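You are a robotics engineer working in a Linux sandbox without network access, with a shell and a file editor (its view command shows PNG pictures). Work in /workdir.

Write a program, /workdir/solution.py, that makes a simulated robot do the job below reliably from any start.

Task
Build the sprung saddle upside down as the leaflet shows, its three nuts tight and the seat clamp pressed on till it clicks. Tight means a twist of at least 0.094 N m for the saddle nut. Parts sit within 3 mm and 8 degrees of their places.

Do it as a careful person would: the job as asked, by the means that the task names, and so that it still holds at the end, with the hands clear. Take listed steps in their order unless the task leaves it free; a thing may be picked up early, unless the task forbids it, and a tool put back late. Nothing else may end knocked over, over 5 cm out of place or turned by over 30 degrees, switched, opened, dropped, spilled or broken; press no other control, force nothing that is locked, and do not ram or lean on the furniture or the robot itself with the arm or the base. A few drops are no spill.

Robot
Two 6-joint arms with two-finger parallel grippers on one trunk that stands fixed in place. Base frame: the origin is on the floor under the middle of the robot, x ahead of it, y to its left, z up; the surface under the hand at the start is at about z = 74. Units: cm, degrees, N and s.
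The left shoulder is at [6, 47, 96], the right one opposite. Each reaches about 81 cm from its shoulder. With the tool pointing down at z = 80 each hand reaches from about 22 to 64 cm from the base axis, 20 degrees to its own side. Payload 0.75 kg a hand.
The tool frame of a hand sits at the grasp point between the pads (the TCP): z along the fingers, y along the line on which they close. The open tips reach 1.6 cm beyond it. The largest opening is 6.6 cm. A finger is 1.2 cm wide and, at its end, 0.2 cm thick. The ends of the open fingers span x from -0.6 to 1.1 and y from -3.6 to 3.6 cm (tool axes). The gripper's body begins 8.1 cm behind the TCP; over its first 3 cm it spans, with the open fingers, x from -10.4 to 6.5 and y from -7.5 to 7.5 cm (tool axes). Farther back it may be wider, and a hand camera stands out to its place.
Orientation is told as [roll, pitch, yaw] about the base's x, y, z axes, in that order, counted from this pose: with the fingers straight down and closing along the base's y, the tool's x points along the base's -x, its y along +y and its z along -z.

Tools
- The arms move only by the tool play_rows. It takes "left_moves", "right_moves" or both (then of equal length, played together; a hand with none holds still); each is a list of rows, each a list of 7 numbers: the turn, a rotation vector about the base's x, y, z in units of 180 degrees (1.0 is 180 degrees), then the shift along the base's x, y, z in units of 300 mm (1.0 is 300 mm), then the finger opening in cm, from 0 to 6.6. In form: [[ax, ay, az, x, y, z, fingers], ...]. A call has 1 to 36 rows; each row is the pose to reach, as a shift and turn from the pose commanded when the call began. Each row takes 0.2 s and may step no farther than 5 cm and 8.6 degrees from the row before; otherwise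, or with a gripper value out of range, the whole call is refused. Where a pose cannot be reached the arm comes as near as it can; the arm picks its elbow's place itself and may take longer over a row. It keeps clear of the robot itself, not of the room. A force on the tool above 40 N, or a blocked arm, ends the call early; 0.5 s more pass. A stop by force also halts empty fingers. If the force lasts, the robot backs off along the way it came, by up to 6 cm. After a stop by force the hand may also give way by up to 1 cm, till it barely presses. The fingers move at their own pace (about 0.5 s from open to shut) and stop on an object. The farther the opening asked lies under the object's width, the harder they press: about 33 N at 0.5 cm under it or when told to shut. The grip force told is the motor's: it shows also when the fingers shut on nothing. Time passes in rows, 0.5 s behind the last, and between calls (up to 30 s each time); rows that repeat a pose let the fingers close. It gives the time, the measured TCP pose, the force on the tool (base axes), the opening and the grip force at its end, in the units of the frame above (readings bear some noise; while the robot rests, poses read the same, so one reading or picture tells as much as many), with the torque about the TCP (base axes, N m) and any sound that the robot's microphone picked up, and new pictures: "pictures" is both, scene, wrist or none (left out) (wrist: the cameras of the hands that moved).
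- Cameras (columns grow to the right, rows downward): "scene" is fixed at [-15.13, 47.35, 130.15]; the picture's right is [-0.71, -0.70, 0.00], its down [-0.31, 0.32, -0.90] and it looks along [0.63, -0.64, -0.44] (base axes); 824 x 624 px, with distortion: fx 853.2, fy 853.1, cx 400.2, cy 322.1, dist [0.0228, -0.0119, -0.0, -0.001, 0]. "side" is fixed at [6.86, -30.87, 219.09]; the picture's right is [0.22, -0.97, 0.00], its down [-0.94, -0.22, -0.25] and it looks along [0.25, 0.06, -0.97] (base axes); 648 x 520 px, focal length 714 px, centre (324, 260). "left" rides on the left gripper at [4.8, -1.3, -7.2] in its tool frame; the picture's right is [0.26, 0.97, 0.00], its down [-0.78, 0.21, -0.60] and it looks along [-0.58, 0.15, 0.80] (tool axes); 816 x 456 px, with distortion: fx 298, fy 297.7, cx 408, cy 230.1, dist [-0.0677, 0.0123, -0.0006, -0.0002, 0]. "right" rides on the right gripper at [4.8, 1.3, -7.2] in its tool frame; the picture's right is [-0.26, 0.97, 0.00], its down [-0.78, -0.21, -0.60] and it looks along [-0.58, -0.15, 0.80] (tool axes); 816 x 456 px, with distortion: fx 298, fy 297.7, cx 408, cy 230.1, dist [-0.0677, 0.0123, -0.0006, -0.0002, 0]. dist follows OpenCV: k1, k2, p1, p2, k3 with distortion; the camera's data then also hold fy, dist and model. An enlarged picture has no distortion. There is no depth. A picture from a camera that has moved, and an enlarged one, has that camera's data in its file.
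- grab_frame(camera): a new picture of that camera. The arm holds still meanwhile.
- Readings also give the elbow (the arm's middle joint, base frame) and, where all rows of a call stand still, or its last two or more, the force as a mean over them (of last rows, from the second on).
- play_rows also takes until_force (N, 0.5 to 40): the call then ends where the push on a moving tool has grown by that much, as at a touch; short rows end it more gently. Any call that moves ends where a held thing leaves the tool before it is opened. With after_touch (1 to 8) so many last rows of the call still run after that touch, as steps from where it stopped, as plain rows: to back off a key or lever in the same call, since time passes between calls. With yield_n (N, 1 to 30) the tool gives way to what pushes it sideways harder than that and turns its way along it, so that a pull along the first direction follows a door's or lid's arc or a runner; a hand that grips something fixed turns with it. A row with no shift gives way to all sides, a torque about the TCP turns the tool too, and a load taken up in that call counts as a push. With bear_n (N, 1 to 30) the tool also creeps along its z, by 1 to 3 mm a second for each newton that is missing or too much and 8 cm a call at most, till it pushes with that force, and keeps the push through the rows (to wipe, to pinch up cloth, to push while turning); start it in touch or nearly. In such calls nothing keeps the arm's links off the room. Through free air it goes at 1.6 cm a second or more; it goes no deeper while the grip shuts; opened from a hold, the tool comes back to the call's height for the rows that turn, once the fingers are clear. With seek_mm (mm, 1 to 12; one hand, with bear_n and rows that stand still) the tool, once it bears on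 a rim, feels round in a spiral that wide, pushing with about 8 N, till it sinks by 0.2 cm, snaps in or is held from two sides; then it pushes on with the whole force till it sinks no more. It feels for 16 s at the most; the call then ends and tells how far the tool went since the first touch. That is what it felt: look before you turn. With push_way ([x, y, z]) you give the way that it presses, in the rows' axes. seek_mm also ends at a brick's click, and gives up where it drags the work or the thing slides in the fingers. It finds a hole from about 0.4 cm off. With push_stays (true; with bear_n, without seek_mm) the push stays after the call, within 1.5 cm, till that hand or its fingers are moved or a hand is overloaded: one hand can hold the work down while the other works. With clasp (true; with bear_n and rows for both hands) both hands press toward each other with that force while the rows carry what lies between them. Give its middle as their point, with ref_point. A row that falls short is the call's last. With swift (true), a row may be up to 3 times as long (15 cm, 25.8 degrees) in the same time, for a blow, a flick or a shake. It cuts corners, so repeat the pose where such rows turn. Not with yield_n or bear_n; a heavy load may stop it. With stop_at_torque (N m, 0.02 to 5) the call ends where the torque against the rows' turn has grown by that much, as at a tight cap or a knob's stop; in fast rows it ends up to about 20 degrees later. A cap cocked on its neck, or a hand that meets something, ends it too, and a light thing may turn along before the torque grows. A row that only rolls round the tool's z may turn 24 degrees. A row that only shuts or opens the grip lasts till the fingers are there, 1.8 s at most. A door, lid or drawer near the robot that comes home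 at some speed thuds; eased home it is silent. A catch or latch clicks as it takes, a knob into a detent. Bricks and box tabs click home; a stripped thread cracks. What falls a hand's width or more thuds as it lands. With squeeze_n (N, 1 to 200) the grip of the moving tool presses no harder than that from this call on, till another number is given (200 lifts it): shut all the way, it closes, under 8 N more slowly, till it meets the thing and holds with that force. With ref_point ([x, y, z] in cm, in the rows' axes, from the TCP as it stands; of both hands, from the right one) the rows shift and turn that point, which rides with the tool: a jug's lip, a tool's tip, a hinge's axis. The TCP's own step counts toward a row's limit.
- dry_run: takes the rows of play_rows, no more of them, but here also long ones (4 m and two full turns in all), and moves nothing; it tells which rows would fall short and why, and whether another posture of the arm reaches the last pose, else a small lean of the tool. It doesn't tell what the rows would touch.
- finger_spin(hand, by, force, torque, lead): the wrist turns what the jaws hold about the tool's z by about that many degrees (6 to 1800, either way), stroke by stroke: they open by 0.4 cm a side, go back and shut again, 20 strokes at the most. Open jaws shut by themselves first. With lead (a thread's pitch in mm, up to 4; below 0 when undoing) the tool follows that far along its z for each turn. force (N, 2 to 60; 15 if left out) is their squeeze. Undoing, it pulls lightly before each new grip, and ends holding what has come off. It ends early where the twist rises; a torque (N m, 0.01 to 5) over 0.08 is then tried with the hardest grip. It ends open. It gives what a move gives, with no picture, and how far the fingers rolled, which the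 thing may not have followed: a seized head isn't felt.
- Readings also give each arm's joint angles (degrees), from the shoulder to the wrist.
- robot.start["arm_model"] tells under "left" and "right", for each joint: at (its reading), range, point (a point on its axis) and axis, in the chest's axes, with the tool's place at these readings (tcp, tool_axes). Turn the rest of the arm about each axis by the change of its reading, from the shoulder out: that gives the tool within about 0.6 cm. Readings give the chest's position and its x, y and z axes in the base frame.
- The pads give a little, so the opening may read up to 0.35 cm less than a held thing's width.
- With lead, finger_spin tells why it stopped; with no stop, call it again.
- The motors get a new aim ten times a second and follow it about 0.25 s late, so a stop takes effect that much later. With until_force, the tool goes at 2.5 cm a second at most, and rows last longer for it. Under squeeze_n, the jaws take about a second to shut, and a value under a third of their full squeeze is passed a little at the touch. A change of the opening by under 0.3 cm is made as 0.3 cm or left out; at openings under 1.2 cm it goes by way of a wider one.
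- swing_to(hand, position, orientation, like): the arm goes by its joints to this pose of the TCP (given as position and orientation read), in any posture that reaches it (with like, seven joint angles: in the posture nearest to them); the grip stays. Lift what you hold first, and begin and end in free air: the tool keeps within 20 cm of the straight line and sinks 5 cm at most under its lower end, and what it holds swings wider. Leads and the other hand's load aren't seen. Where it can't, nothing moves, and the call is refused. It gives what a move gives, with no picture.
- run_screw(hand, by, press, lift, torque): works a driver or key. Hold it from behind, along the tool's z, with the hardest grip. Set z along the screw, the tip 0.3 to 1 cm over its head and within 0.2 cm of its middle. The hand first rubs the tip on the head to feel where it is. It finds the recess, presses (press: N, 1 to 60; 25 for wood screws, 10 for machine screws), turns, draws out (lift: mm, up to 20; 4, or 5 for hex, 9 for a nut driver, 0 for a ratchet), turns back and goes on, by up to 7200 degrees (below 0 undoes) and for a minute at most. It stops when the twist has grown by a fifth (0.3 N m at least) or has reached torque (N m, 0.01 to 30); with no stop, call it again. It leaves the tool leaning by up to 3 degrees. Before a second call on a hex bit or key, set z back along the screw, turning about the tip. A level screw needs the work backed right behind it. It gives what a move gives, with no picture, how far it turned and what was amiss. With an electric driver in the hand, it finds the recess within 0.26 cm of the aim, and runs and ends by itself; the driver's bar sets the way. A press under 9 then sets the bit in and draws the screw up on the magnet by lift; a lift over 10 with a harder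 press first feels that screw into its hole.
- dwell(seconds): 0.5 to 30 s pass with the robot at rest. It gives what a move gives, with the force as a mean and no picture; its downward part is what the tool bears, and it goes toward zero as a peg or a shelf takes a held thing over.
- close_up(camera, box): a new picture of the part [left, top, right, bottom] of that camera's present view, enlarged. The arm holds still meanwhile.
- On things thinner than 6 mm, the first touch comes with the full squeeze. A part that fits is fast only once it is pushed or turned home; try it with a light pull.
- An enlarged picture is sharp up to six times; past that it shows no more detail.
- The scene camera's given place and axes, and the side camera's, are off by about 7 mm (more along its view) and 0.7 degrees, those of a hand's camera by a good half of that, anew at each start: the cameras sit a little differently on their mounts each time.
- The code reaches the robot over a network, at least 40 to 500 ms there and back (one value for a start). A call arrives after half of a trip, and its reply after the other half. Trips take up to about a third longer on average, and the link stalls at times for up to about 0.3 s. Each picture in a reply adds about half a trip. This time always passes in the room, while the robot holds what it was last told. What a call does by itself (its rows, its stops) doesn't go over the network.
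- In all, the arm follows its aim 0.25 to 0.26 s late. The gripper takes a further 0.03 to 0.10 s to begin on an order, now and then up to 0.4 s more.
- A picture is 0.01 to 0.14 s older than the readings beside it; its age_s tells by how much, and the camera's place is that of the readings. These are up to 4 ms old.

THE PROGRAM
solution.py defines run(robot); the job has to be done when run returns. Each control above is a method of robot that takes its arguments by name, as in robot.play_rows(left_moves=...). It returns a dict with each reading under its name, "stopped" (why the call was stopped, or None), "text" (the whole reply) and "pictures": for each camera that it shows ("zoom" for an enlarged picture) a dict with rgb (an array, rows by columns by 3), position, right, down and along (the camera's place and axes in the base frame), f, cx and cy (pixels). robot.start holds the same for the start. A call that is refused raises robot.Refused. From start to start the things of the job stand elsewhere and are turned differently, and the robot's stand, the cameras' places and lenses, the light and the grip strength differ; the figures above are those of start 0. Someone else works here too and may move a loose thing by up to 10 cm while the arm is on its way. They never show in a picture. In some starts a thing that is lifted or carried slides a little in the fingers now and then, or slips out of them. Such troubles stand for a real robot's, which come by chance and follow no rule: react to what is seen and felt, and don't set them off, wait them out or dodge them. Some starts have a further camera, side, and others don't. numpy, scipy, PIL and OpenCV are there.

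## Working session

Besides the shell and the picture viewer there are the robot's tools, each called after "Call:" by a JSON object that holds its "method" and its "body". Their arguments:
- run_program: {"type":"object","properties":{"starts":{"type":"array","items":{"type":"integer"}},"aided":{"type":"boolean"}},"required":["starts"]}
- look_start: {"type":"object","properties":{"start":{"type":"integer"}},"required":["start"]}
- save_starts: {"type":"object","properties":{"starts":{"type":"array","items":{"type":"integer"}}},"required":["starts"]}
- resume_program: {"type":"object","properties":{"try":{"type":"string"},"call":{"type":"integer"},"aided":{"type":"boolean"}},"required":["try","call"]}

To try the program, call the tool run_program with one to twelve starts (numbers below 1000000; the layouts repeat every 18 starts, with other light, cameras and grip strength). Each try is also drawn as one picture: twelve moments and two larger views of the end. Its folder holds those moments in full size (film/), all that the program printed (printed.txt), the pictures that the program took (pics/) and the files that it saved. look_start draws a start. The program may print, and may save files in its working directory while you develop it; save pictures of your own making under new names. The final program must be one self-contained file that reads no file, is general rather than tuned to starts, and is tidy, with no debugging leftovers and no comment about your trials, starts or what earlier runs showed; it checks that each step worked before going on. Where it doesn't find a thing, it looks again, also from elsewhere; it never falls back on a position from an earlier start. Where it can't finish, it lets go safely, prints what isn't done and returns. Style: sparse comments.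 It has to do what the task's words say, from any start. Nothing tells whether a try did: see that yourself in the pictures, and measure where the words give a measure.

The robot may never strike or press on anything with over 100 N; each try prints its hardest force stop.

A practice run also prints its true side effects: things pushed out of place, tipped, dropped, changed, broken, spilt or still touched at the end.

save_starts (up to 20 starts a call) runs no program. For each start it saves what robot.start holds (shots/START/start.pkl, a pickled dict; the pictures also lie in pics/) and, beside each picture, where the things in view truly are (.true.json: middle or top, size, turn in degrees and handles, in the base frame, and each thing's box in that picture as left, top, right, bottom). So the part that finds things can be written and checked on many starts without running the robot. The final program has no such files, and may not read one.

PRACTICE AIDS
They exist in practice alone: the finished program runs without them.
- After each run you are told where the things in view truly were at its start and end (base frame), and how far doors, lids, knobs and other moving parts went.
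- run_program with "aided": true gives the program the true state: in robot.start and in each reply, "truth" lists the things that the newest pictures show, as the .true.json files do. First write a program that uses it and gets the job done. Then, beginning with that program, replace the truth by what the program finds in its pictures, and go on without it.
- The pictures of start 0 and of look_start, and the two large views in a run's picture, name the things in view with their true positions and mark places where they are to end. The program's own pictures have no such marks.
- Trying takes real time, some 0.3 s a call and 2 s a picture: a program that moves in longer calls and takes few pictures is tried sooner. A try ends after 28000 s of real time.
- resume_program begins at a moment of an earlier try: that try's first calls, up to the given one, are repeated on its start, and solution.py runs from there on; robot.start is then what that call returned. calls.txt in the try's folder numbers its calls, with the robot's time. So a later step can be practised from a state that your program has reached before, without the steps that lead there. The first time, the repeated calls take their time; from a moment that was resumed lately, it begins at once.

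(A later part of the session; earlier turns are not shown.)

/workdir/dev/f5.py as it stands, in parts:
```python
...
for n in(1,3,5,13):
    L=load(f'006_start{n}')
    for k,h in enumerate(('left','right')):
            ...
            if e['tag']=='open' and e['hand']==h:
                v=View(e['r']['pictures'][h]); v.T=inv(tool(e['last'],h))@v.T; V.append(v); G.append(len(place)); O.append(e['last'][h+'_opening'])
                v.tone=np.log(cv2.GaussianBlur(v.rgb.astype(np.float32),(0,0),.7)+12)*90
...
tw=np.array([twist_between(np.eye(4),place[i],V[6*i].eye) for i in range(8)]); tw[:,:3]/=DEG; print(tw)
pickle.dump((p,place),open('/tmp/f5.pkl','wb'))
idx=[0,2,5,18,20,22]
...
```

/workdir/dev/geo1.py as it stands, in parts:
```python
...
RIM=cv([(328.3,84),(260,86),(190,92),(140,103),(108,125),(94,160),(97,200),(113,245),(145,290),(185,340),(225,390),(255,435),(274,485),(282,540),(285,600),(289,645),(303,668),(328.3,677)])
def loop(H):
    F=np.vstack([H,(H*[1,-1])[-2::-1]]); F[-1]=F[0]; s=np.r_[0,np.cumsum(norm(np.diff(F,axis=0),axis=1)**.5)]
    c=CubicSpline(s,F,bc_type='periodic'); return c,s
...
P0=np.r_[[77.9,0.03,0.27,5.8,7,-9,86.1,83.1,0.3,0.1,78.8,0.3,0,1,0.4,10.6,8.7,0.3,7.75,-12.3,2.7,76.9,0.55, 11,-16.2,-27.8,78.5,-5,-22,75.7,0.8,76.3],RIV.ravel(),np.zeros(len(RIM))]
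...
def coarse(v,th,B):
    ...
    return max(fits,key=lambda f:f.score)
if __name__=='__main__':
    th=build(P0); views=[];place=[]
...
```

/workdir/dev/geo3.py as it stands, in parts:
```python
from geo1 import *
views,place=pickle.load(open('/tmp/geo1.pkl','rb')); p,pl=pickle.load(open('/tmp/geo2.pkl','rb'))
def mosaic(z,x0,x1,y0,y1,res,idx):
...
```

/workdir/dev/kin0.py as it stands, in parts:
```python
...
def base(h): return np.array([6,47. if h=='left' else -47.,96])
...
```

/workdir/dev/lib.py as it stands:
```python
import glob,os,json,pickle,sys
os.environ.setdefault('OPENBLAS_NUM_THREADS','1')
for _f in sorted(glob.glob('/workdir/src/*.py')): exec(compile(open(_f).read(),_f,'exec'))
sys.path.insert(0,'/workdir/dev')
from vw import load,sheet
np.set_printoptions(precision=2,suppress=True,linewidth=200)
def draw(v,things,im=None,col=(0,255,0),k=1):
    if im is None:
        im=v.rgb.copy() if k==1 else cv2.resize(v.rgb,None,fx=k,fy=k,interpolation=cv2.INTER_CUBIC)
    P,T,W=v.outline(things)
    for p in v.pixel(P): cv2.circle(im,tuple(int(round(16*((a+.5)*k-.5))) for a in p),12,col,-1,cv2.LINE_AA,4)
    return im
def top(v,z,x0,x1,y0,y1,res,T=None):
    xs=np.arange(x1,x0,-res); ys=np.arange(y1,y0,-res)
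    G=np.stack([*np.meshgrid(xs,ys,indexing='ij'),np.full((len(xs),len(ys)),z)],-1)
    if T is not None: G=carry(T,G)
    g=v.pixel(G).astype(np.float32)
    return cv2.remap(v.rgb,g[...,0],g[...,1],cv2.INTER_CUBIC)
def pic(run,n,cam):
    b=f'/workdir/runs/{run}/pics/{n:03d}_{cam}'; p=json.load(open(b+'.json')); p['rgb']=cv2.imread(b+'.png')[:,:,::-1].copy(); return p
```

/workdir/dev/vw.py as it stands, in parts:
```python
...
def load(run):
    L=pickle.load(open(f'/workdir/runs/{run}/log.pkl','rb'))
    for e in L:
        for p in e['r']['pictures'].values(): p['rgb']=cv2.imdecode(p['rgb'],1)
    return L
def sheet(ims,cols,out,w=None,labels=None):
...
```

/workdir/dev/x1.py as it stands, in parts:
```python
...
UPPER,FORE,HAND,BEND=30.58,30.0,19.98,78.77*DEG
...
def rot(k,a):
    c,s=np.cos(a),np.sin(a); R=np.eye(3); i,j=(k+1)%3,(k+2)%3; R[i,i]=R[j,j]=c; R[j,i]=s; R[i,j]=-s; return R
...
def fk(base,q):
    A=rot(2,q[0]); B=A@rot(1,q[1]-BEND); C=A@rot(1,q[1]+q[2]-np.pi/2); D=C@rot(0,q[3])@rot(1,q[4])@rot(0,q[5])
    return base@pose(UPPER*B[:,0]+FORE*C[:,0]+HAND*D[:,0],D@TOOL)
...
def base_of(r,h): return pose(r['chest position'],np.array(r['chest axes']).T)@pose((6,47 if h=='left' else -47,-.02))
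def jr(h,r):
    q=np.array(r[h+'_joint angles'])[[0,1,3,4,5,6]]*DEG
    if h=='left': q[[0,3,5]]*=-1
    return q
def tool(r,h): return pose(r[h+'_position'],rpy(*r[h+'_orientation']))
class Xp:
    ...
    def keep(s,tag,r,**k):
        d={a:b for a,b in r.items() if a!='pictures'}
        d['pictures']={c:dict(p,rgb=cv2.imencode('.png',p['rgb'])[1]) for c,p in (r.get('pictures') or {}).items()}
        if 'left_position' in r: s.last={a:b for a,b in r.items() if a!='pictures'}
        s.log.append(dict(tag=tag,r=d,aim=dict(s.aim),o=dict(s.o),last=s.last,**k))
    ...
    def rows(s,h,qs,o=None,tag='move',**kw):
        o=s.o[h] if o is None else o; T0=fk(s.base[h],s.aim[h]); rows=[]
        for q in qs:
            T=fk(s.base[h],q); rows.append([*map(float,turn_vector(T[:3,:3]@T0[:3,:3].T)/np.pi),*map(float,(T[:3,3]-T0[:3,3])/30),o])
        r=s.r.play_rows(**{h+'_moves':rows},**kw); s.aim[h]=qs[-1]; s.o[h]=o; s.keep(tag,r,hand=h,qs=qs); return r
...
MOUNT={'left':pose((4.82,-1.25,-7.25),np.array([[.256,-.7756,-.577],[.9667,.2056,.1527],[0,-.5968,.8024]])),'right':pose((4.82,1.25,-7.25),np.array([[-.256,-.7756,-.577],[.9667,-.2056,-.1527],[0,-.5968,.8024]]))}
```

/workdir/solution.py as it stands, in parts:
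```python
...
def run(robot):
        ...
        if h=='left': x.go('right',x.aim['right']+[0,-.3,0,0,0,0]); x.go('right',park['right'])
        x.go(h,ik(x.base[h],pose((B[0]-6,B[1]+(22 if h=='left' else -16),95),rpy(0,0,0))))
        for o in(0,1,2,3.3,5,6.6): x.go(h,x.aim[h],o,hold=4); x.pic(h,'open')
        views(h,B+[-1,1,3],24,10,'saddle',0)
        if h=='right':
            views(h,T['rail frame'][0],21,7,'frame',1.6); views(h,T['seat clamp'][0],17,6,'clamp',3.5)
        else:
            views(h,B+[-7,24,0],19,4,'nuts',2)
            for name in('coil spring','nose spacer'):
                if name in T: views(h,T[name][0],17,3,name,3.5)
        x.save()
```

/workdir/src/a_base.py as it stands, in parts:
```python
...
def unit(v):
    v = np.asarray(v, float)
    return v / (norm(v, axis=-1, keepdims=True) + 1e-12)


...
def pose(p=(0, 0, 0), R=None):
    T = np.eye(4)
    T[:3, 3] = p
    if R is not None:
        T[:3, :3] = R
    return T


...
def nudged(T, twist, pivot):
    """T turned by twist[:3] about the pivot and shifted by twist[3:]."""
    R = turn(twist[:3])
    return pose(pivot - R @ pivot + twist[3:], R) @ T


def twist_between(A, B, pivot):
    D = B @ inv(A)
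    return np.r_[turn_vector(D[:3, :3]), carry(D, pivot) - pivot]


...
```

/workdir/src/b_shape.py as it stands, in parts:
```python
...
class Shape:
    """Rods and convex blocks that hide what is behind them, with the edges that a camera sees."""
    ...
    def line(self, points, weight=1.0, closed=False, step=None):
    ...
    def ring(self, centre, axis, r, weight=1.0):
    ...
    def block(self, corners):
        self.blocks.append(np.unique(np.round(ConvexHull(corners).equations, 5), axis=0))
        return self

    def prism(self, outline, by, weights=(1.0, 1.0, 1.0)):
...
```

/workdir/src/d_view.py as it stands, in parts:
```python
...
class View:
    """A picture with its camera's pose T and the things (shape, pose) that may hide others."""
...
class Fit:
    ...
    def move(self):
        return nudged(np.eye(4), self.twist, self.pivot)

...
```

View /tmp/a.png

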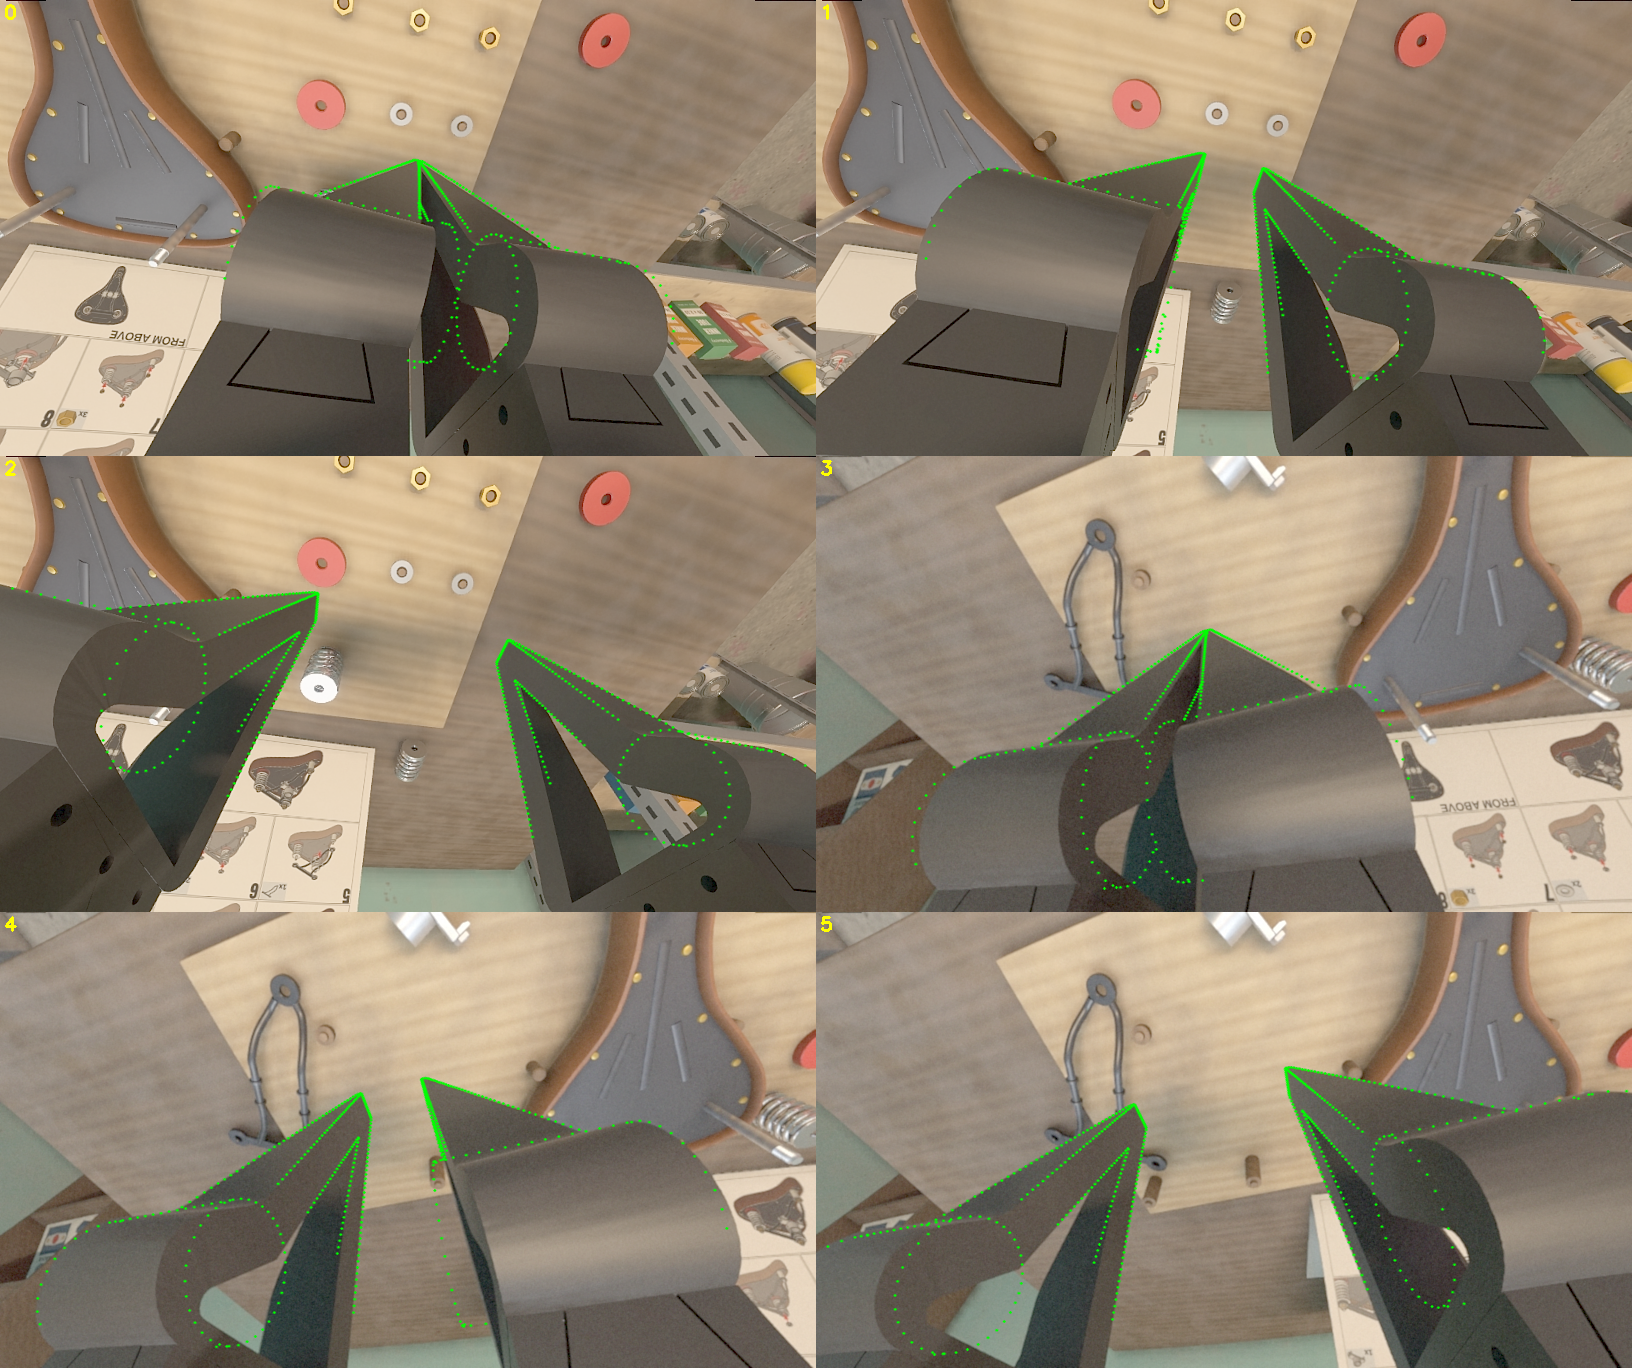

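```bash
cd /workdir; cat > src/c_models.py <<'E'


def finger(side):
    def corner(front, outer, z):
        back = TIP - z
        return np.array([0.87 + 0.204 * back if front else -0.12 - 0.338 * back,
                         side * (0.092 * back + outer * (0.146 + 0.336 * back)), z])

    shape = Shape(0.15).block([corner(front, outer, z) for front in (0, 1) for outer in (0, 1) for z in (TIP, -5)])
    shape.block([[x, side * y, z] for x in (-2.9, 2.75) for y in (0.6, 2.6) for z in (-5, -8)])
    shape.line([corner(0, 0, -4), corner(0, 0, TIP)]).line([corner(1, 1, TIP), corner(1, 1, -3.8)])
    shape.line([corner(0, 0, TIP), corner(1, 0, TIP), corner(1, 1, TIP)], step=0.05)
    return shape.rod((1.91, side * 0.6, -5.02), (1.91, side * 2.55, -5.02), 0.89, rims=(0, 0.3))


def fingers(opening, T=np.eye(4)):
    return [(shape, T @ pose((0, side * opening / 2, 0))) for side, shape in FINGERS.items()]


TIP = 1.6
FINGERS = {side: finger(side) for side in (1, -1)}
E
cd dev; cat > geo4.py <<'E'
from ba import *
from x1 import tool,jr,base_of,fk,MOUNT
import geo1
from geo1 import loop,NR,RIM
p1,_=pickle.load(open('/tmp/geo2.pkl','rb')); k=len(geo1.names)
RIV=p1[k:k+32].reshape(-1,2); RIM=RIM+NR*p1[k+32:,None]
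D=dict(plate=78.3,rivz=78.6,rivr=.27,stud_y=5.8,rear_x=7,nose_x=-9,top=86.1,ntop=83.1,tipr=.31,rimz=79.2,rimw=.3,rimo=0,sadx=.2,sady=1,studr=.4,
 px1=11.8,py1=8.9,px2=1.3,py2=7.9,px3=-11.45,py3=2.7,pz=76.9,pr=.5,tx=10.9,ty1=-16.6,ty2=-28.4,tz=78.4,sx=-5.1,sy=-21.7,sz=75.7,tr=.7,
 ribz=78.3,ribr=.3,r0=-6.9,r1=3.9,r2=-1.2,r3=1.7,r4=3.9,r5=3.4,r6=10,r7=2.7,thread=1.3)
names=list(D); P0=np.r_[list(D.values()),RIV.ravel(),np.zeros(len(RIM))]
SD=np.r_[np.full(len(names),.5),np.full(RIV.size,.2),np.full(len(RIM),.2)]; SD[names.index('rear_x')]=1e-4
def build(p):
    d=dict(zip(names,p)); k=len(names); riv=p[k:k+RIV.size].reshape(-1,2); rim=RIM+NR*p[k+RIV.size:,None]
    s=Shape(0.2)
    for r in riv: s.ring(np.r_[r,d['rivz']],Z,d['rivr'])
    for x,y,z in((d['rear_x'],d['stud_y'],d['top']),(d['rear_x'],-d['stud_y'],d['top']),(d['nose_x'],0,d['ntop'])):
        s.rod((x,y,d['plate']),(x,y,z-.1),d['studr'],rims=(0.5,0),flank=.5).ring(np.array([x,y,z]),Z,d['tipr'])
    for a,b in(((d['r0'],0),(d['r1'],0)),((d['r2'],d['r3']),(d['r4'],d['r5'])),((d['r2'],-d['r3']),(d['r4'],-d['r5'])),((d['r6'],d['r7']),(d['r6'],-d['r7']))):
        s.rod((*a,d['ribz']),(*b,d['ribz']),d['ribr'],rims=(.3,.3),flank=.5)
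    c,t=loop(rim); u=np.linspace(0,t[-1],161)[:-1]; I=c(u); N=unit(c(u,1))[:,::-1]*[1,-1]
    def at(o,z): return np.c_[I+N*o,np.full(len(I),z)]
    s.line(at(d['rimo'],d['plate']),closed=True,step=.4).line(at(0,d['rimz']),closed=True,step=.4).line(at(d['rimw'],d['rimz']),.5,closed=True,step=.4)
    for i in range(0,160,4):
        j=(i+4)%160; s.block([at(o,z)[q] for o,z in((0.08,d['plate']),(0.08,d['rimz']-.03),(d['rimw']-.05,d['rimz']-.03),(0.5,76.5)) for q in(i,j)])
    s.block([[x,y*g,z] for x,y in((11,6),(8,9.3),(5,8.5),(-2.5,3)) for g in(1,-1) for z in(75.5,d['plate'])]).block([[x,y*g,z] for x,y in((-2,2.3),(-12,1.5)) for g in(1,-1) for z in(75.5,d['plate'])])
    b=Shape(0.25); b.block([[x,y,z] for x in(-15,15) for y in(-32.5,32.5) for z in(74,74.9)]); b.line([[-15,-32.5,74.9],[15,-32.5,74.9],[15,32.5,74.9],[-15,32.5,74.9]],closed=True,step=.5)
    for i in'123':
        for g in(1,-1): b.rod((d['px'+i],1+g*d['py'+i],74.9),(d['px'+i],1+g*d['py'+i],d['pz']),d['pr'],rims=(1,.5))
    for x,y,z in((d['tx'],d['ty1'],d['tz']),(d['tx'],d['ty2'],d['tz']),(d['sx'],d['sy'],d['sz'])): b.rod((x,y,74.9),(x,y,z),d['tr'])
    for y in (23.5,29): b.ring(np.array([-3.5,y,75.9]),Z,1.0)
    for y in (18,23.5,29): b.prism([[-10.5+.75*np.cos(a),y+.75*np.sin(a),75.7] for a in np.arange(6)*np.pi/3],Z*.6,(.5,1,.5))
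    return [(s,pose((d['sadx'],d['sady'],0))),(b,np.eye(4))]
BOARD={1:(39.5,-17,0),3:(44.5,-7,0),5:(44.5,-22,0),13:(44.5,-12,0)}
def handeye(L,h,start):
    V=[]
    for e in L:
        if e['tag']=='open' and e['hand']==h and e['o'][h]>0.5:
            v=View(e['r']['pictures'][h]); v.T=inv(tool(e['last'],h))@v.T; V.append((v,e['last'][h+'_opening']))
    return inv(start)@V[0][0].T
if __name__=='__main__':
    th=build(P0); _,pl=pickle.load(open('/tmp/f5.pkl','rb')); out=[]
    for j,n in enumerate(BOARD):
        L=load(f'006_start{n}'); B=pose(BOARD[n]); mount={h:handeye(L,h,pl[2*j+k]) for k,h in enumerate(('left','right'))}
        for i,e in enumerate(L):
            h=e.get('hand')
            if e['tag'] in('saddle','frame','clamp','nuts','coil spring','nose spacer') :
                v=View(e['r']['pictures'][h]); v.screens=fingers(6.6,v.T@inv(mount[h])); f=geo1.coarse(v,th,B)
                print(n,i,h,e['tag'],f.twist[:3]/DEG,f.twist[3:],round(f.score,2),f.count,flush=True); out.append(dict(n=n,i=i,h=h,tag=e['tag'],place=f.move@B,score=f.score,mount=mount[h]))
    pickle.dump(out,open('/tmp/geo4.pkl','wb'))
E
time python geo4.py > /tmp/geo4.txt; head -45 /tmp/geo4.txt
```

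```text
1 21 right saddle [ 3.08  1.69 -2.79] [ 0.32 -0.81 -0.78] 0.51 1095
1 24 right saddle [ 2.84  1.48 -4.28] [ 0.07 -0.26 -0.14] 0.58 1156
1 27 right saddle [ 2.55  2.76 -4.22] [ 0.27 -0.53 -0.37] 0.55 1268
1 30 right saddle [ 2.51  2.18 -3.77] [ 0.12 -0.43 -0.07] 0.53 1419
1 33 right saddle [ 2.43  2.43 -4.2 ] [ 0.21 -0.16 -0.27] 0.59 1327
1 36 right saddle [ 2.52  2.02 -4.74] [ 0.35  0.09 -0.53] 0.49 1254
1 39 right saddle [ 1.86  0.93 -2.51] [ 0.06 -0.67 -0.82] 0.59 1405
1 42 right saddle [ 1.94  1.13 -4.37] [-0.01  0.17 -0.52] 0.57 1268
1 45 right saddle [ 0.7   0.69 -2.61] [ 0.19  0.3  -0.87] 0.3 1327
1 48 right saddle [ 2.72  1.02 -2.91] [-0.07 -0.49 -0.64] 0.52 1285
1 53 right frame [ 0.6  -1.65 -0.57] [-0.44 -0.02  0.97] 0.24 468
1 57 right frame [ 2.14 -1.55 -3.82] [-0.06  0.19 -0.06] 0.83 67
1 61 right frame [-0.65  1.   -3.91] [-1.14 -0.63  1.43] 0.27 1278
1 65 right frame [-6.96 -5.48 -1.87] [ 0.22  0.   -0.15] 0.15 891
1 69 right frame [ 1.59 -1.13 -3.57] [-0.63 -0.06 -0.24] 0.23 249
1 73 right frame [ 0.65 -1.39 -4.05] [-0.62  0.71 -0.96] 0.62 121
1 77 right frame [0.33 0.55 0.24] [0.24 0.01 0.28] 0.22 256
1 83 right clamp [-3.55  0.17 -2.83] [ 0.1  -0.03 -0.02] 0.47 137
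1 87 right clamp [-1.9   0.98 -4.36] [ 0.44 -0.44 -0.16] 0.34 221
1 91 right clamp [ 1.92  3.24 -1.52] [ 0.06 -0.85 -0.21] 0.18 984
1 95 right clamp [-6.44 -3.56 -1.91] [-0.88  0.28  0.45] 0.28 734
1 99 right clamp [-5.64 -3.03 -3.38] [-0.68  0.8   0.21] 0.28 832
1 103 right clamp [-4.6  -3.22 -3.37] [-0.73  0.51  0.06] 0.31 779
1 124 left saddle [-3.24  0.87  2.6 ] [-0.27 -0.46 -0.08] 0.71 1527
1 127 left saddle [-2.23  0.89  3.48] [-0.24 -0.48 -0.02] 0.69 1364
1 130 left saddle [-1.15  1.64  3.36] [-0.19 -0.63  0.04] 0.63 1339
1 133 left saddle [-2.95  1.14  2.8 ] [-0.48 -0.55 -0.31] 0.65 1187
1 136 left saddle [-1.94  1.44  3.13] [-0.53 -0.57 -0.33] 0.63 1239
1 139 left saddle [-2.29  1.61  2.92] [-0.42 -0.5  -0.44] 0.55 1260
1 142 left saddle [-0.93  1.26  3.05] [-0.46 -0.44 -0.51] 0.63 1184
1 145 left saddle [-2.45  0.71  2.65] [-0.27 -0.26 -0.5 ] 0.59 1219
1 148 left saddle [-1.36  0.77  3.58] [-0.24 -0.31 -0.21] 0.66 1093
1 151 left saddle [-2.35  0.49  3.01] [-0.22 -0.33 -0.24] 0.65 1253
1 156 left nuts [-1.22 -1.27  3.82] [-0.49 -0.14 -0.36] 0.69 373
1 160 left nuts [-2.35  0.49  3.8 ] [-0.41 -0.52 -0.47] 0.71 650
1 164 left nuts [-2.79 -1.31  2.27] [-0.39 -0.26 -0.56] 0.72 247
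1 168 left nuts [-0.66 -0.59  4.07] [-0.21  0.03 -0.38] 0.52 347
3 21 right saddle [-0.71 -1.    0.89] [-0.38  0.44  0.13] 0.59 1372
3 24 right saddle [-0.44 -0.81  1.  ] [-0.56  0.14 -0.03] 0.55 1280
3 27 right saddle [-0.87 -1.03  1.13] [-0.57  0.47  0.07] 0.6 1334
3 30 right saddle [-0.24 -0.57  1.43] [-0.29 -0.36  0.04] 0.63 1351
3 33 right saddle [-0.11 -0.46  1.17] [-0.08 -0.43 -0.13] 0.63 1452
3 36 right saddle [-0.53 -0.37  1.76] [ 0.12 -0.43  0.04] 0.53 1510
3 39 right saddle [-0.93 -0.22  1.6 ] [0.5  0.05 0.13] 0.55 1393
3 42 right saddle [-0.99 -0.35  0.91] [0.28 0.49 0.15] 0.63 1389
real	1m47.491s
user	1m47.053s
sys	0m0.236s
```

```bash
cd /workdir/dev; cat > geo5.py <<'E'
from geo4 import *
out=pickle.load(open('/tmp/geo4.pkl','rb')); out=[o for o in out if o['tag'] in('saddle','nuts') and o['score']>.45]
V=[]
for n in BOARD:
    L=load(f'006_start{n}')
    for o in out:
        if o['n']==n:
            e=L[o['i']]; v=View(e['r']['pictures'][o['h']]); v.screens=fingers(6.6,v.T@inv(o['mount'])); V.append(v); o['last']=e['last']; o['cam']=v.T; o['aim']=e['aim']
    del L
pl=[o['place'] for o in out]; print(len(V))
p,sd=ba(build,P0,SD,V,pl,reaches=(6,5,4,3,3,2,2))
print({n:round(float(b),2) for n,b in zip(names,p)}); k=len(names); print(p[k:k+32].reshape(-1,2).round(2).tolist()); print((RIM+NR*p[k+32:,None]).round(2).tolist())
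for o,M in zip(out,pl): o['place']=M
pickle.dump((p,out),open('/tmp/geo5.pkl','wb'))
th=build(p)
sheet([draw(V[i],[(s,pl[i]@T) for s,T in th],k=2)[0:600,400:1300] for i in (1,3,12,29,43,60)],2,'/tmp/a.png')
E
time python geo5.py
```

```text
90
reach 6 score 0.65
reach 5 score 0.68
reach 4 score 0.676
reach 3 score 0.677
reach 3 score 0.678
reach 2 score 0.679
reach 2 score 0.68
views [0.54 0.6  0.6  0.57 0.58 0.56 0.64 0.6  0.55 0.74 0.74 0.72 0.71 0.69 0.65 0.71 0.67 0.7  0.7  0.72 0.76 0.69 0.72 0.63 0.61 0.66 0.67 0.63 0.57 0.61 0.67 0.61 0.64 0.64 0.63 0.63 0.65 0.64 0.65
 0.62 0.72 0.73 0.66 0.6  0.61 0.6  0.66 0.65 0.67 0.6  0.59 0.66 0.65 0.68 0.66 0.66 0.66 0.65 0.65 0.62 0.63 0.65 0.69 0.62 0.72 0.73 0.71 0.66 0.63 0.68 0.64 0.6  0.68 0.71 0.66 0.67 0.66 0.69
 0.65 0.68 0.67 0.61 0.68 0.65 0.7  0.67 0.7  0.63 0.79 0.73]
{'plate': 78.52, 'rivz': 78.63, 'rivr': 0.26, 'stud_y': 5.81, 'rear_x': 7.0, 'nose_x': -9.04, 'top': 86.15, 'ntop': 83.13, 'tipr': 0.31, 'rimz': 79.28, 'rimw': 0.29, 'rimo': -0.23, 'sadx': 0.22, 'sady': 0.99, 'studr': 0.4, 'px1': 11.51, 'py1': 8.76, 'px2': 1.41, 'py2': 7.89, 'px3': -11.46, 'py3': 2.72, 'pz': 76.83, 'pr': 0.58, 'tx': 10.95, 'ty1': -16.99, 'ty2': -28.59, 'tz': 78.48, 'sx': -4.9, 'sy': -21.74, 'sz': 75.72, 'tr': 0.65, 'ribz': 78.41, 'ribr': -0.32, 'r0': -6.83, 'r1': 3.81, 'r2': -1.21, 'r3': 1.58, 'r4': 3.8, 'r5': 3.42, 'r6': 9.81, 'r7': 2.81, 'thread': 1.3}
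[[10.51, 4.21], [10.63, -2.87], [9.29, 8.23], [9.59, -7.81], [7.17, 8.76], [7.81, -8.82], [3.27, 7.01], [4.08, -7.6], [-1.11, 3.44], [-0.18, -4.21], [-5.98, 1.43], [-5.08, -1.63], [-9.74, 1.05], [-9.12, -1.09], [-11.47, 0.68], [-11.3, -0.75]]
[[11.43, 0.0], [11.34, 2.72], [11.04, 5.5], [10.52, 7.45], [9.77, 8.8], [8.37, 9.5], [6.71, 9.42], [4.82, 8.84], [2.89, 7.65], [0.88, 6.08], [-1.06, 4.45], [-2.77, 3.25], [-4.67, 2.52], [-6.79, 2.03], [-9.16, 1.84], [-10.97, 1.62], [-12.04, 1.15], [-12.58, -0.0]]
real	1m31.558s
user	1m22.614s
sys	0m8.855s
```

View /tmp/a.png

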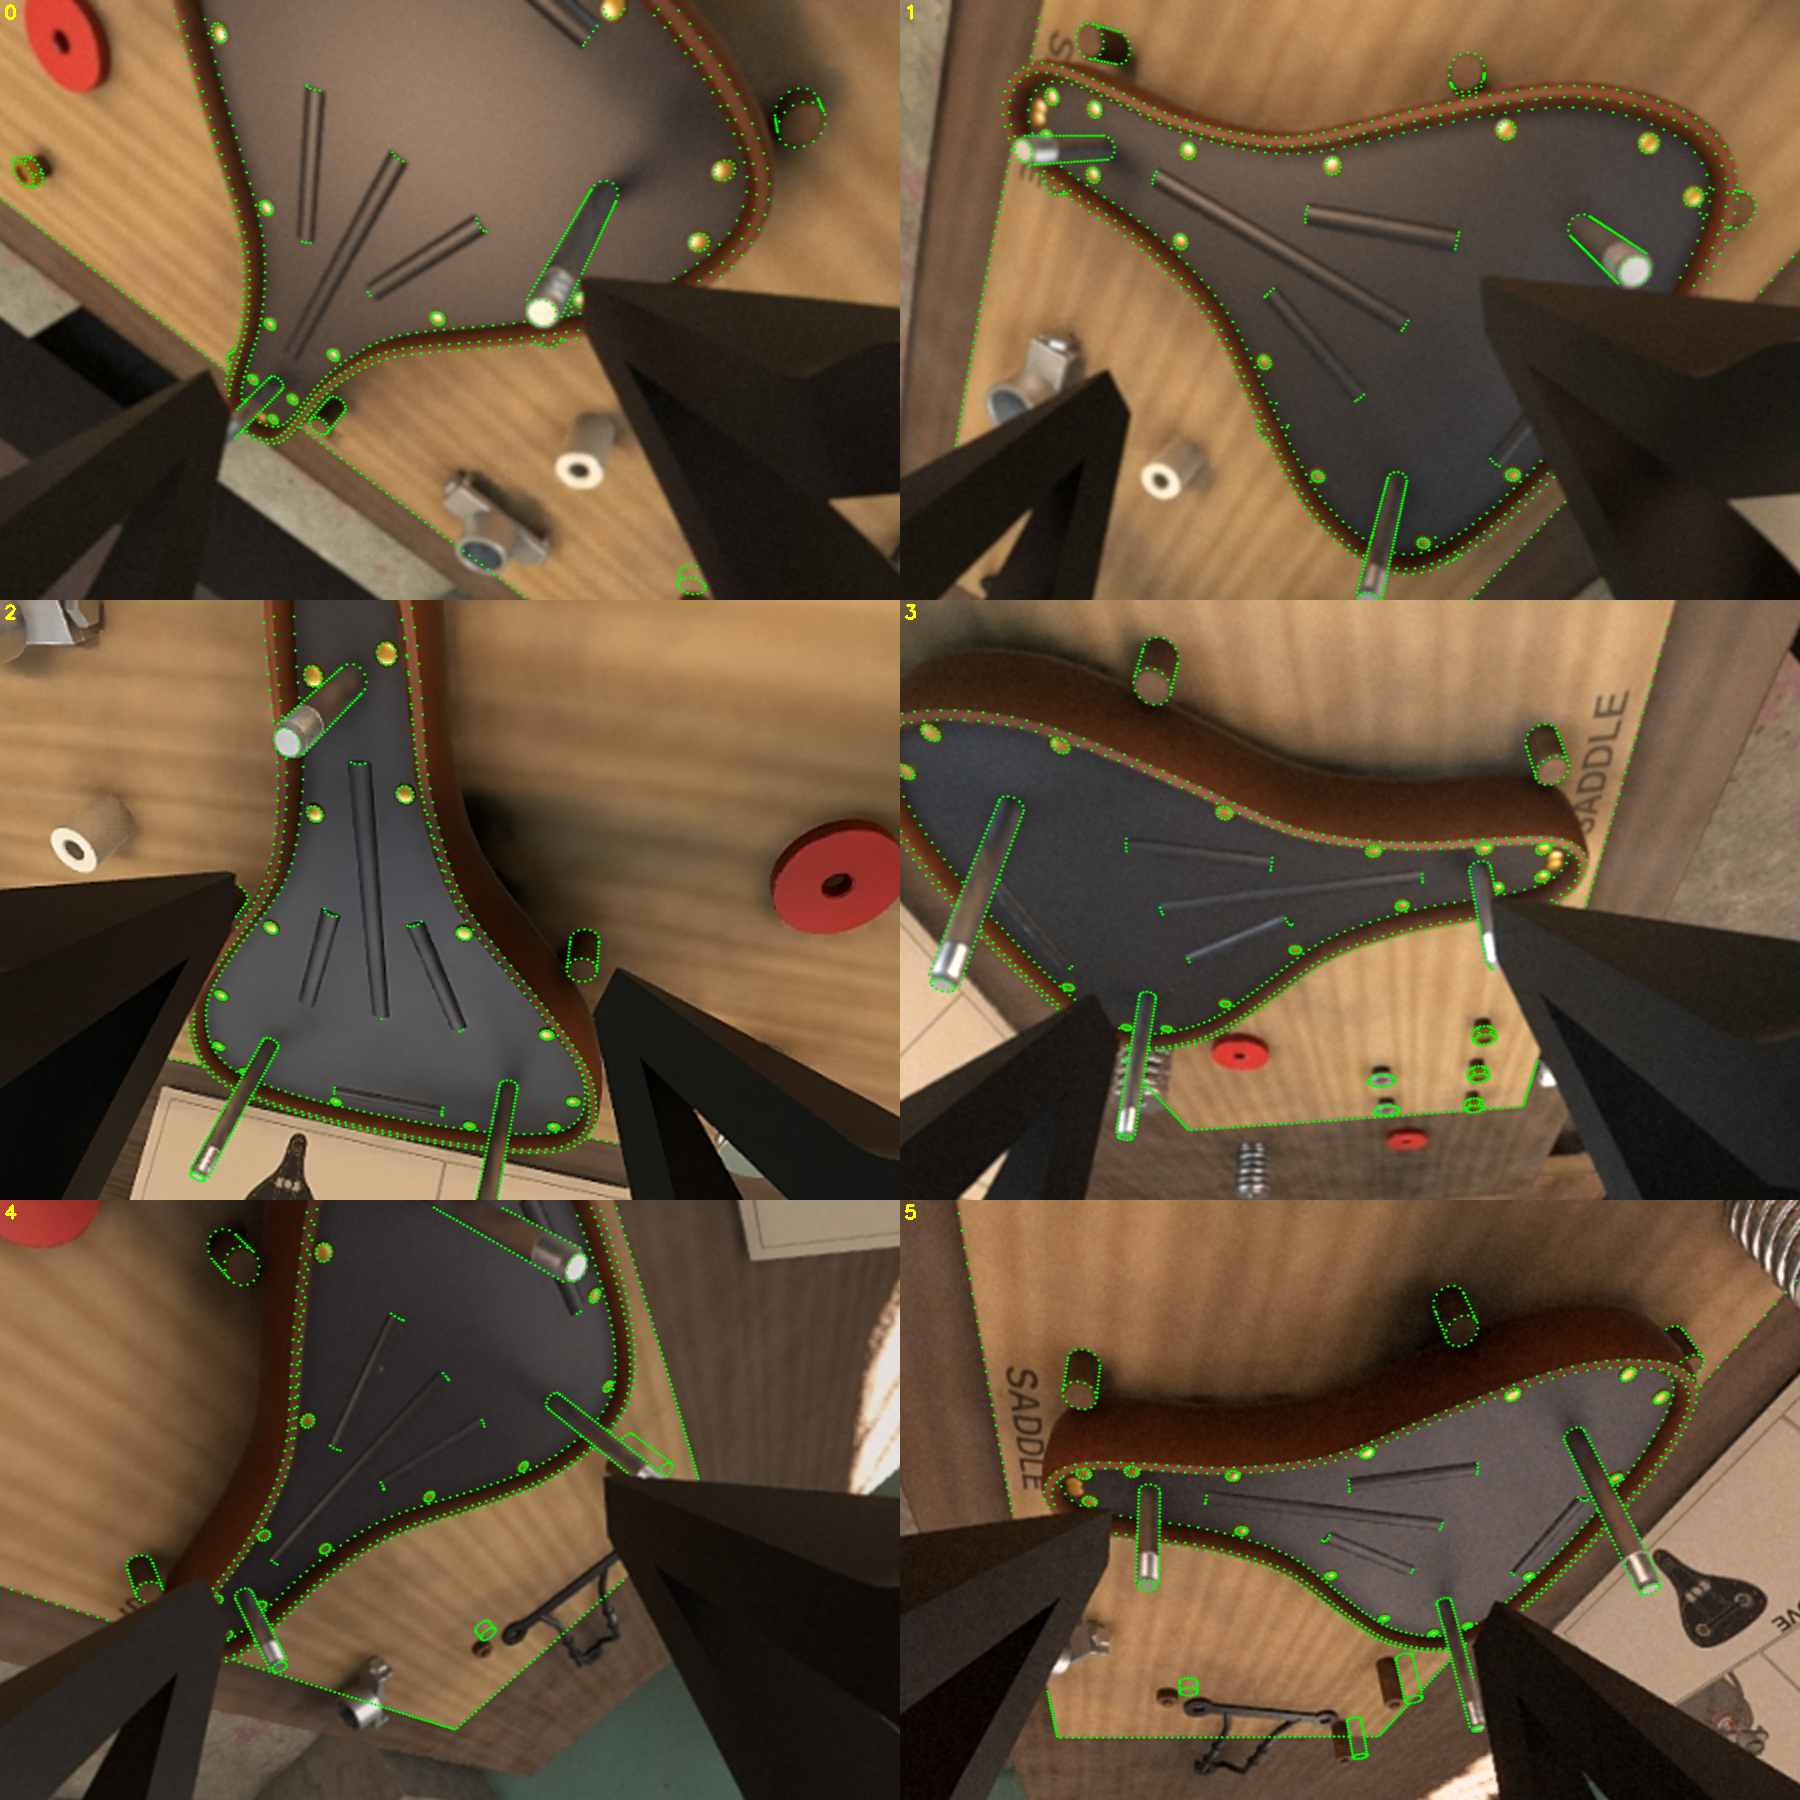

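```bash
cd /workdir/dev; cat > k1.py <<'E'
from x1 import *
from scipy.optimize import least_squares
p,out=pickle.load(open('/tmp/geo5.pkl','rb'))
BOARD={1:(39.5,-17,0),3:(44.5,-7,0),5:(44.5,-22,0),13:(44.5,-12,0)}
def readq(r,h,base):
    q0=jr(h,r); T=tool(r,h)
    f=lambda q:np.r_[(q-q0)/(.03*DEG),twist_between(fk(base,q),T,T[:3,3])/np.r_[[.03*DEG]*3,[.004]*3]]
    return least_squares(f,q0).x
def torque(q):
    A=rot(2,q[0]); B=A@rot(1,q[1]-BEND); C=A@rot(1,q[1]+q[2]-np.pi/2); E=C@rot(0,q[3]); D=E@rot(1,q[4])@rot(0,q[5])
    el=UPPER*B[:,0]; wr=el+FORE*C[:,0]; mass=[(.8,el*.7),(.74,el+C[:,0]*18.7),(.95,wr+D@[9,0,-.5])]
    J=[(Z,0*Z,0),(A[:,1],0*Z,0),(A[:,1],el,1),(C[:,0],wr,2),(E[:,1],wr,2),(D[:,0],wr,2)]
    return np.array([sum(np.cross(c-o,-Z*m*.098)@a for m,c in mass[k:]) for a,o,k in J])
if __name__=='__main__':
  for n in BOARD:
    for h in('left','right'):
        O=[o for o in out if o['n']==n and o['h']==h]; base=base_of(O[0]['last'],h)
        Q=[readq(o['last'],h,base) for o in O]; TT=[pose(BOARD[n])@inv(o['place'])@o['cam']@inv(o['mount']) for o in O]
        print(n,h,len(O))
        def run(name,model,sd):
            sd=np.array(sd)
            def f(x): return np.r_[np.concatenate([twist_between(model(x,q,o),T,T[:3,3])/np.r_[[.1*DEG]*3,[.05]*3] for q,T,o in zip(Q,TT,O)]),x/sd]
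            s=least_squares(f,np.zeros(len(sd))); r=s.fun[:-len(sd)].reshape(-1,6)*np.r_[[.1]*3,[.05]*3]
            print('  ',name,r.std(0).round(2),'|',np.where(sd<.2,s.x/DEG,s.x).round(1))
        N=lambda x:nudged(np.eye(4),x,np.zeros(3))
        run('none',lambda x,q,o:fk(base,q),[1])
        run('off',lambda x,q,o:fk(base,q+x[:6]),[.05]*6)
        run('off+tool',lambda x,q,o:fk(base,q+x[:6])@N(x[6:12]),[.05]*6+[.01]*3+[.3]*3)
        run('off+tool+base',lambda x,q,o:fk(base@N(x[12:18]),q+x[:6])@N(x[6:12]),[.05]*6+[.01]*3+[.3]*3+[.02]*3+[1]*3)
        run('off+tool+sag',lambda x,q,o:fk(base,q+x[:6]+x[12:18]*torque(q))@N(x[6:12]),[.05]*6+[.01]*3+[.3]*3+[.02]*6)
E
python k1.py
```

```text
1 left 14
   none [0.82 0.76 0.48 0.16 0.04 0.16] | [0.]
   off [0.25 0.24 0.25 0.07 0.12 0.05] | [ 0.3  0.5 -1.1  0.7  2.2  3.4]
   off+tool [0.15 0.1  0.22 0.06 0.12 0.04] | [ 0.3  0.6 -1.1  0.8  2.1  3.2 -0.3 -0.   0.1 -0.  -0.  -0.1]
   off+tool+base [0.06 0.06 0.06 0.04 0.04 0.04] | [-0.1  0.1  0.   1.   1.5  2.9 -0.3 -0.   0.1 -0.  -0.  -0.1 -0.   0.2 -0.   0.5 -0.1  0.3]
   off+tool+sag [0.17 0.08 0.22 0.06 0.1  0.06] | [ 0.3  0.5  0.4  0.8  2.1  3.2 -0.3 -0.1  0.1 -0.  -0.  -0.2  0.   0.  -0.4 -0.3  0.1  0.1]
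1 right 9
   none [0.19 0.44 0.78 0.19 0.22 0.3 ] | [0.]
   off [0.11 0.18 0.09 0.1  0.06 0.05] | [ 1.2  0.5 -0.9 -3.4  0.7 -1.7]
   off+tool [0.09 0.14 0.04 0.06 0.04 0.05] | [ 1.3  0.6 -0.6 -3.4  0.4 -1.6 -0.  -0.1 -0.1 -0.   0.1 -0.2]
   off+tool+base [0.04 0.05 0.04 0.01 0.01 0.02] | [ 0.8  0.  -0.3 -3.3  0.4 -2.  -0.1 -0.1 -0.1 -0.   0.1 -0.2 -0.3  0.1  0.1 -0.   0.3 -0. ]
   off+tool+sag [0.09 0.14 0.03 0.06 0.05 0.03] | [ 1.3  0.8 -1.2 -3.4  0.4 -1.6 -0.  -0.1 -0.1 -0.   0.1 -0.2 -0.  -0.   0.2 -0.  -0.2  0.3]
3 left 9
   none [1.31 1.09 1.39 0.28 0.28 0.52] | [0.]
   off [0.13 0.17 0.12 0.14 0.07 0.06] | [ 1.9 -0.7  0.6 -5.1  0.3  1.5]
   off+tool [0.09 0.12 0.13 0.11 0.07 0.05] | [ 1.8 -0.6  0.5 -5.1  0.2  1.4 -0.  -0.1  0.1 -0.1  0.  -0.1]
   off+tool+base [0.06 0.07 0.09 0.02 0.02 0.02] | [ 1.3  0.1 -0.2 -4.9  0.4  1.1 -0.2 -0.2  0.  -0.   0.  -0.1 -0.3 -0.1  0.2 -0.   0.4 -0.1]
   off+tool+sag [0.11 0.13 0.14 0.09 0.07 0.06] | [ 1.8 -0.5 -0.3 -5.1  0.1  1.4  0.  -0.1  0.1 -0.1  0.  -0.1  0.  -0.   0.3  0.1 -0.2 -1.1]
3 right 10
   none [0.25 0.29 0.28 0.06 0.05 0.08] | [0.]
   off [0.23 0.28 0.11 0.05 0.03 0.04] | [-0.4 -0.2  0.1  1.   0.1  0.9]
   off+tool [0.05 0.06 0.04 0.03 0.02 0.02] | [-0.3 -0.1  0.1  0.9 -0.   1.   0.4 -0.2  0.  -0.   0.  -0.1]
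   off+tool+base [0.05 0.05 0.04 0.02 0.01 0.02] | [-0.2  0.1 -0.   0.8 -0.   1.   0.4 -0.2  0.  -0.   0.  -0.1  0.1 -0.1 -0.  -0.  -0.1  0.1]
   off+tool+sag [0.05 0.06 0.04 0.03 0.02 0.02] | [-0.3 -0.2 -0.3  0.9 -0.   1.   0.4 -0.2  0.  -0.   0.  -0.1 -0.   0.   0.1  0.  -0.1 -0. ]
5 left 14
   none [0.18 0.18 0.52 0.16 0.11 0.19] | [0.]
   off [0.09 0.09 0.1  0.1  0.05 0.09] | [ 0.6 -0.3  0.8 -1.7 -0.4 -0.4]
   off+tool [0.1  0.06 0.1  0.07 0.05 0.08] | [ 0.6  0.   0.5 -1.7 -0.4 -0.4  0.  -0.1 -0.   0.   0.  -0.2]
   off+tool+base [0.08 0.06 0.06 0.02 0.02 0.03] | [ 0.5  0.7  0.1 -2.1 -0.3 -0.4  0.  -0.1 -0.  -0.  -0.  -0.1 -0.2 -0.7  0.1 -0.   0.2  0.1]
   off+tool+sag [0.08 0.05 0.11 0.06 0.04 0.07] | [ 0.6  0.1 -0.5 -1.7 -0.3 -0.4  0.  -0.1 -0.   0.   0.  -0.2  0.  -0.   0.3 -0.3 -0.7 -0.2]
5 right 10
   none [0.61 1.35 0.67 0.22 0.13 0.31] | [0.]
   off [0.11 0.09 0.14 0.09 0.13 0.11] | [ 0.8  0.7 -1.1 -2.8  1.8  1.1]
   off+tool [0.04 0.03 0.1  0.08 0.15 0.12] | [ 0.7  0.8 -1.1 -2.9  1.7  1.1  0.1  0.   0.   0.  -0.  -0.2]
   off+tool+base [0.04 0.04 0.04 0.01 0.01 0.02] | [ 0.8  0.1  0.  -2.7  1.5  1.3  0.1  0.   0.1 -0.  -0.  -0.1 -0.2 -0.1  0.1  0.5  0.1 -0. ]
   off+tool+sag [0.16 0.09 0.08 0.07 0.12 0.06] | [ 0.7  1.4  1.3 -2.9  1.7  1.1  0.2  0.   0.  -0.  -0.  -0.2  0.  -0.  -0.6 -0.4  0.1  1.4]
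13 left 14
   none [0.32 0.8  1.15 0.33 0.18 0.23] | [0.]
   off [0.4  0.35 0.24 0.08 0.24 0.11] | [-0.7 -1.2  2.2 -0.2 -3.8 -1.1]
   off+tool [0.31 0.19 0.25 0.09 0.22 0.09] | [-0.7 -1.   2.  -0.1 -3.8 -1.1 -0.4 -0.1 -0.  -0.1  0.  -0.2]
   off+tool+base [0.09 0.08 0.04 0.02 0.02 0.03] | [ 0.2  0.6 -0.2 -0.6 -3.2 -0.2 -0.4 -0.1 -0.  -0.   0.  -0.  -0.1 -0.3  0.  -1.2  0.1  0.1]
   off+tool+sag [0.38 0.16 0.26 0.07 0.18 0.11] | [-0.7 -0.7 -0.  -0.2 -3.7 -1.  -0.4 -0.1 -0.  -0.   0.  -0.1 -0.  -0.1  0.6  0.3 -1.1 -1.1]
13 right 10
   none [0.8  1.15 0.28 0.15 0.12 0.11] | [0.]
   off [0.13 0.2  0.1  0.1  0.16 0.09] | [ 0.2 -0.3  0.3  0.5 -0.7 -2.9]
   off+tool [0.08 0.1  0.11 0.09 0.14 0.08] | [ 0.2 -0.2  0.3  0.4 -0.8 -2.8  0.2 -0.1 -0.1 -0.1  0.  -0.1]
   off+tool+base [0.04 0.05 0.02 0.01 0.02 0.02] | [-0.1  0.6 -0.9  0.5 -0.5 -3.1  0.2 -0.  -0.1 -0.   0.  -0.1  0.  -0.1 -0.  -0.6 -0.1 -0. ]
   off+tool+sag [0.18 0.07 0.07 0.08 0.13 0.03] | [ 0.2 -0.9 -0.1  0.4 -0.7 -2.8  0.2 -0.  -0.1 -0.1  0.   0.   0.   0.1  0.1  0.4 -0.3 -1.1]
```

```bash
cd /workdir/dev; cat > k2.py <<'E'
from k1 import *
R={}
for n in BOARD:
    L=pickle.load(open(f'/workdir/runs/006_start{n}/log.pkl','rb'))
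    for h in('left','right'):
        base=base_of(L[0]['r'],h); prev=None; rows=[]
        for e in L:
            if e.get('hand')==h and e['tag'] in('move','part','swing'):
                q=readq(e['r'],h,base)
                if prev is not None: rows.append((q,e['aim'][h],q-prev,torque(q),np.r_[e['r'][h+'_ft_force'],e['r'][h+'_wrist_torque']],len(e['qs'])))
                prev=q
        R[n,h]=rows
        Q,A,Dq,Tq=(np.array([r[i] for r in rows]) for i in range(4)); lag=(Q-A)/DEG; s=np.sign(Dq)
        print(n,h,len(rows))
        for j in range(6):
            ok=abs(Dq[:,j])>2*DEG
            F=np.c_[np.ones(len(Q)),Tq[:,j],s[:,j],s[:,j]*abs(Tq[:,j])][ok]
            c=np.linalg.solve(F.T@F+np.diag([1e-3,.03,0,.03]),F.T@lag[ok,j]); print('   ',j,ok.sum(),c.round(3),'res',(F@c-lag[ok,j]).std().round(3),'tau',Tq[:,j].min().round(1),Tq[:,j].max().round(1)) if n in(1,5) else None
pickle.dump(R,open('/tmp/k2.pkl','wb'))
E
python k2.py
```

```text
1 left 40
    0 26 [ 0.03  0.   -0.2   0.  ] res 0.051 tau 0.0 0.0
    1 25 [ 1.02  0.04 -0.02 -0.13] res 0.254 tau 2.6 10.9
    2 24 [-1.94  0.66  0.47 -0.24] res 0.545 tau 3.4 4.6
    3 26 [-0.03  0.13 -0.17 -0.2 ] res 0.147 tau -0.3 0.6
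    4 26 [-0.23 -0.34 -0.24 -0.64] res 0.349 tau -0.2 0.6
    5 25 [ 0.07  1.04 -0.16  0.1 ] res 0.203 tau -0.0 0.0
1 right 61
    0 41 [-0.01  0.   -0.14  0.  ] res 0.077 tau 0.0 0.0
    1 46 [-0.09  0.2  -0.67 -0.06] res 0.108 tau 2.5 10.0
    2 41 [ 0.23 -0.   -0.34  0.01] res 0.207 tau 2.4 4.2
    3 40 [ 0.01  0.47 -0.18 -0.13] res 0.12 tau -0.4 0.5
    4 41 [ 0.04  0.26 -0.27  0.35] res 0.175 tau -0.5 0.2
    5 41 [-0.    0.14 -0.19 -0.17] res 0.187 tau -0.0 0.0
3 left 56
3 right 61
5 left 56
    0 24 [-0.01  0.   -0.16  0.  ] res 0.088 tau 0.0 0.0
    1 37 [ 0.78  0.08 -0.23 -0.1 ] res 0.313 tau 2.6 10.9
    2 36 [-0.98  0.35  0.39 -0.18] res 0.588 tau 3.4 4.8
    3 29 [-0.01  0.06 -0.09 -0.03] res 0.161 tau -0.4 0.4
    4 34 [-0.01 -0.1  -0.32 -0.01] res 0.321 tau -0.2 0.7
    5 38 [ 0.07  0.35 -0.22 -0.3 ] res 0.216 tau -0.0 0.0
5 right 61
    0 43 [-0.05  0.   -0.14  0.  ] res 0.1 tau 0.0 0.0
    1 47 [ 0.12  0.15 -0.35 -0.09] res 0.127 tau 2.5 10.0
    2 44 [ 0.51 -0.03 -0.45 -0.01] res 0.168 tau 2.4 4.5
    3 41 [ 0.02  0.41 -0.2   0.06] res 0.198 tau -0.4 0.5
    4 42 [-0.06 -0.01 -0.18 -0.28] res 0.14 tau -0.4 0.3
    5 39 [-0.05 -0.58 -0.24 -0.6 ] res 0.283 tau -0.0 0.0
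13 left 56
13 right 61
```

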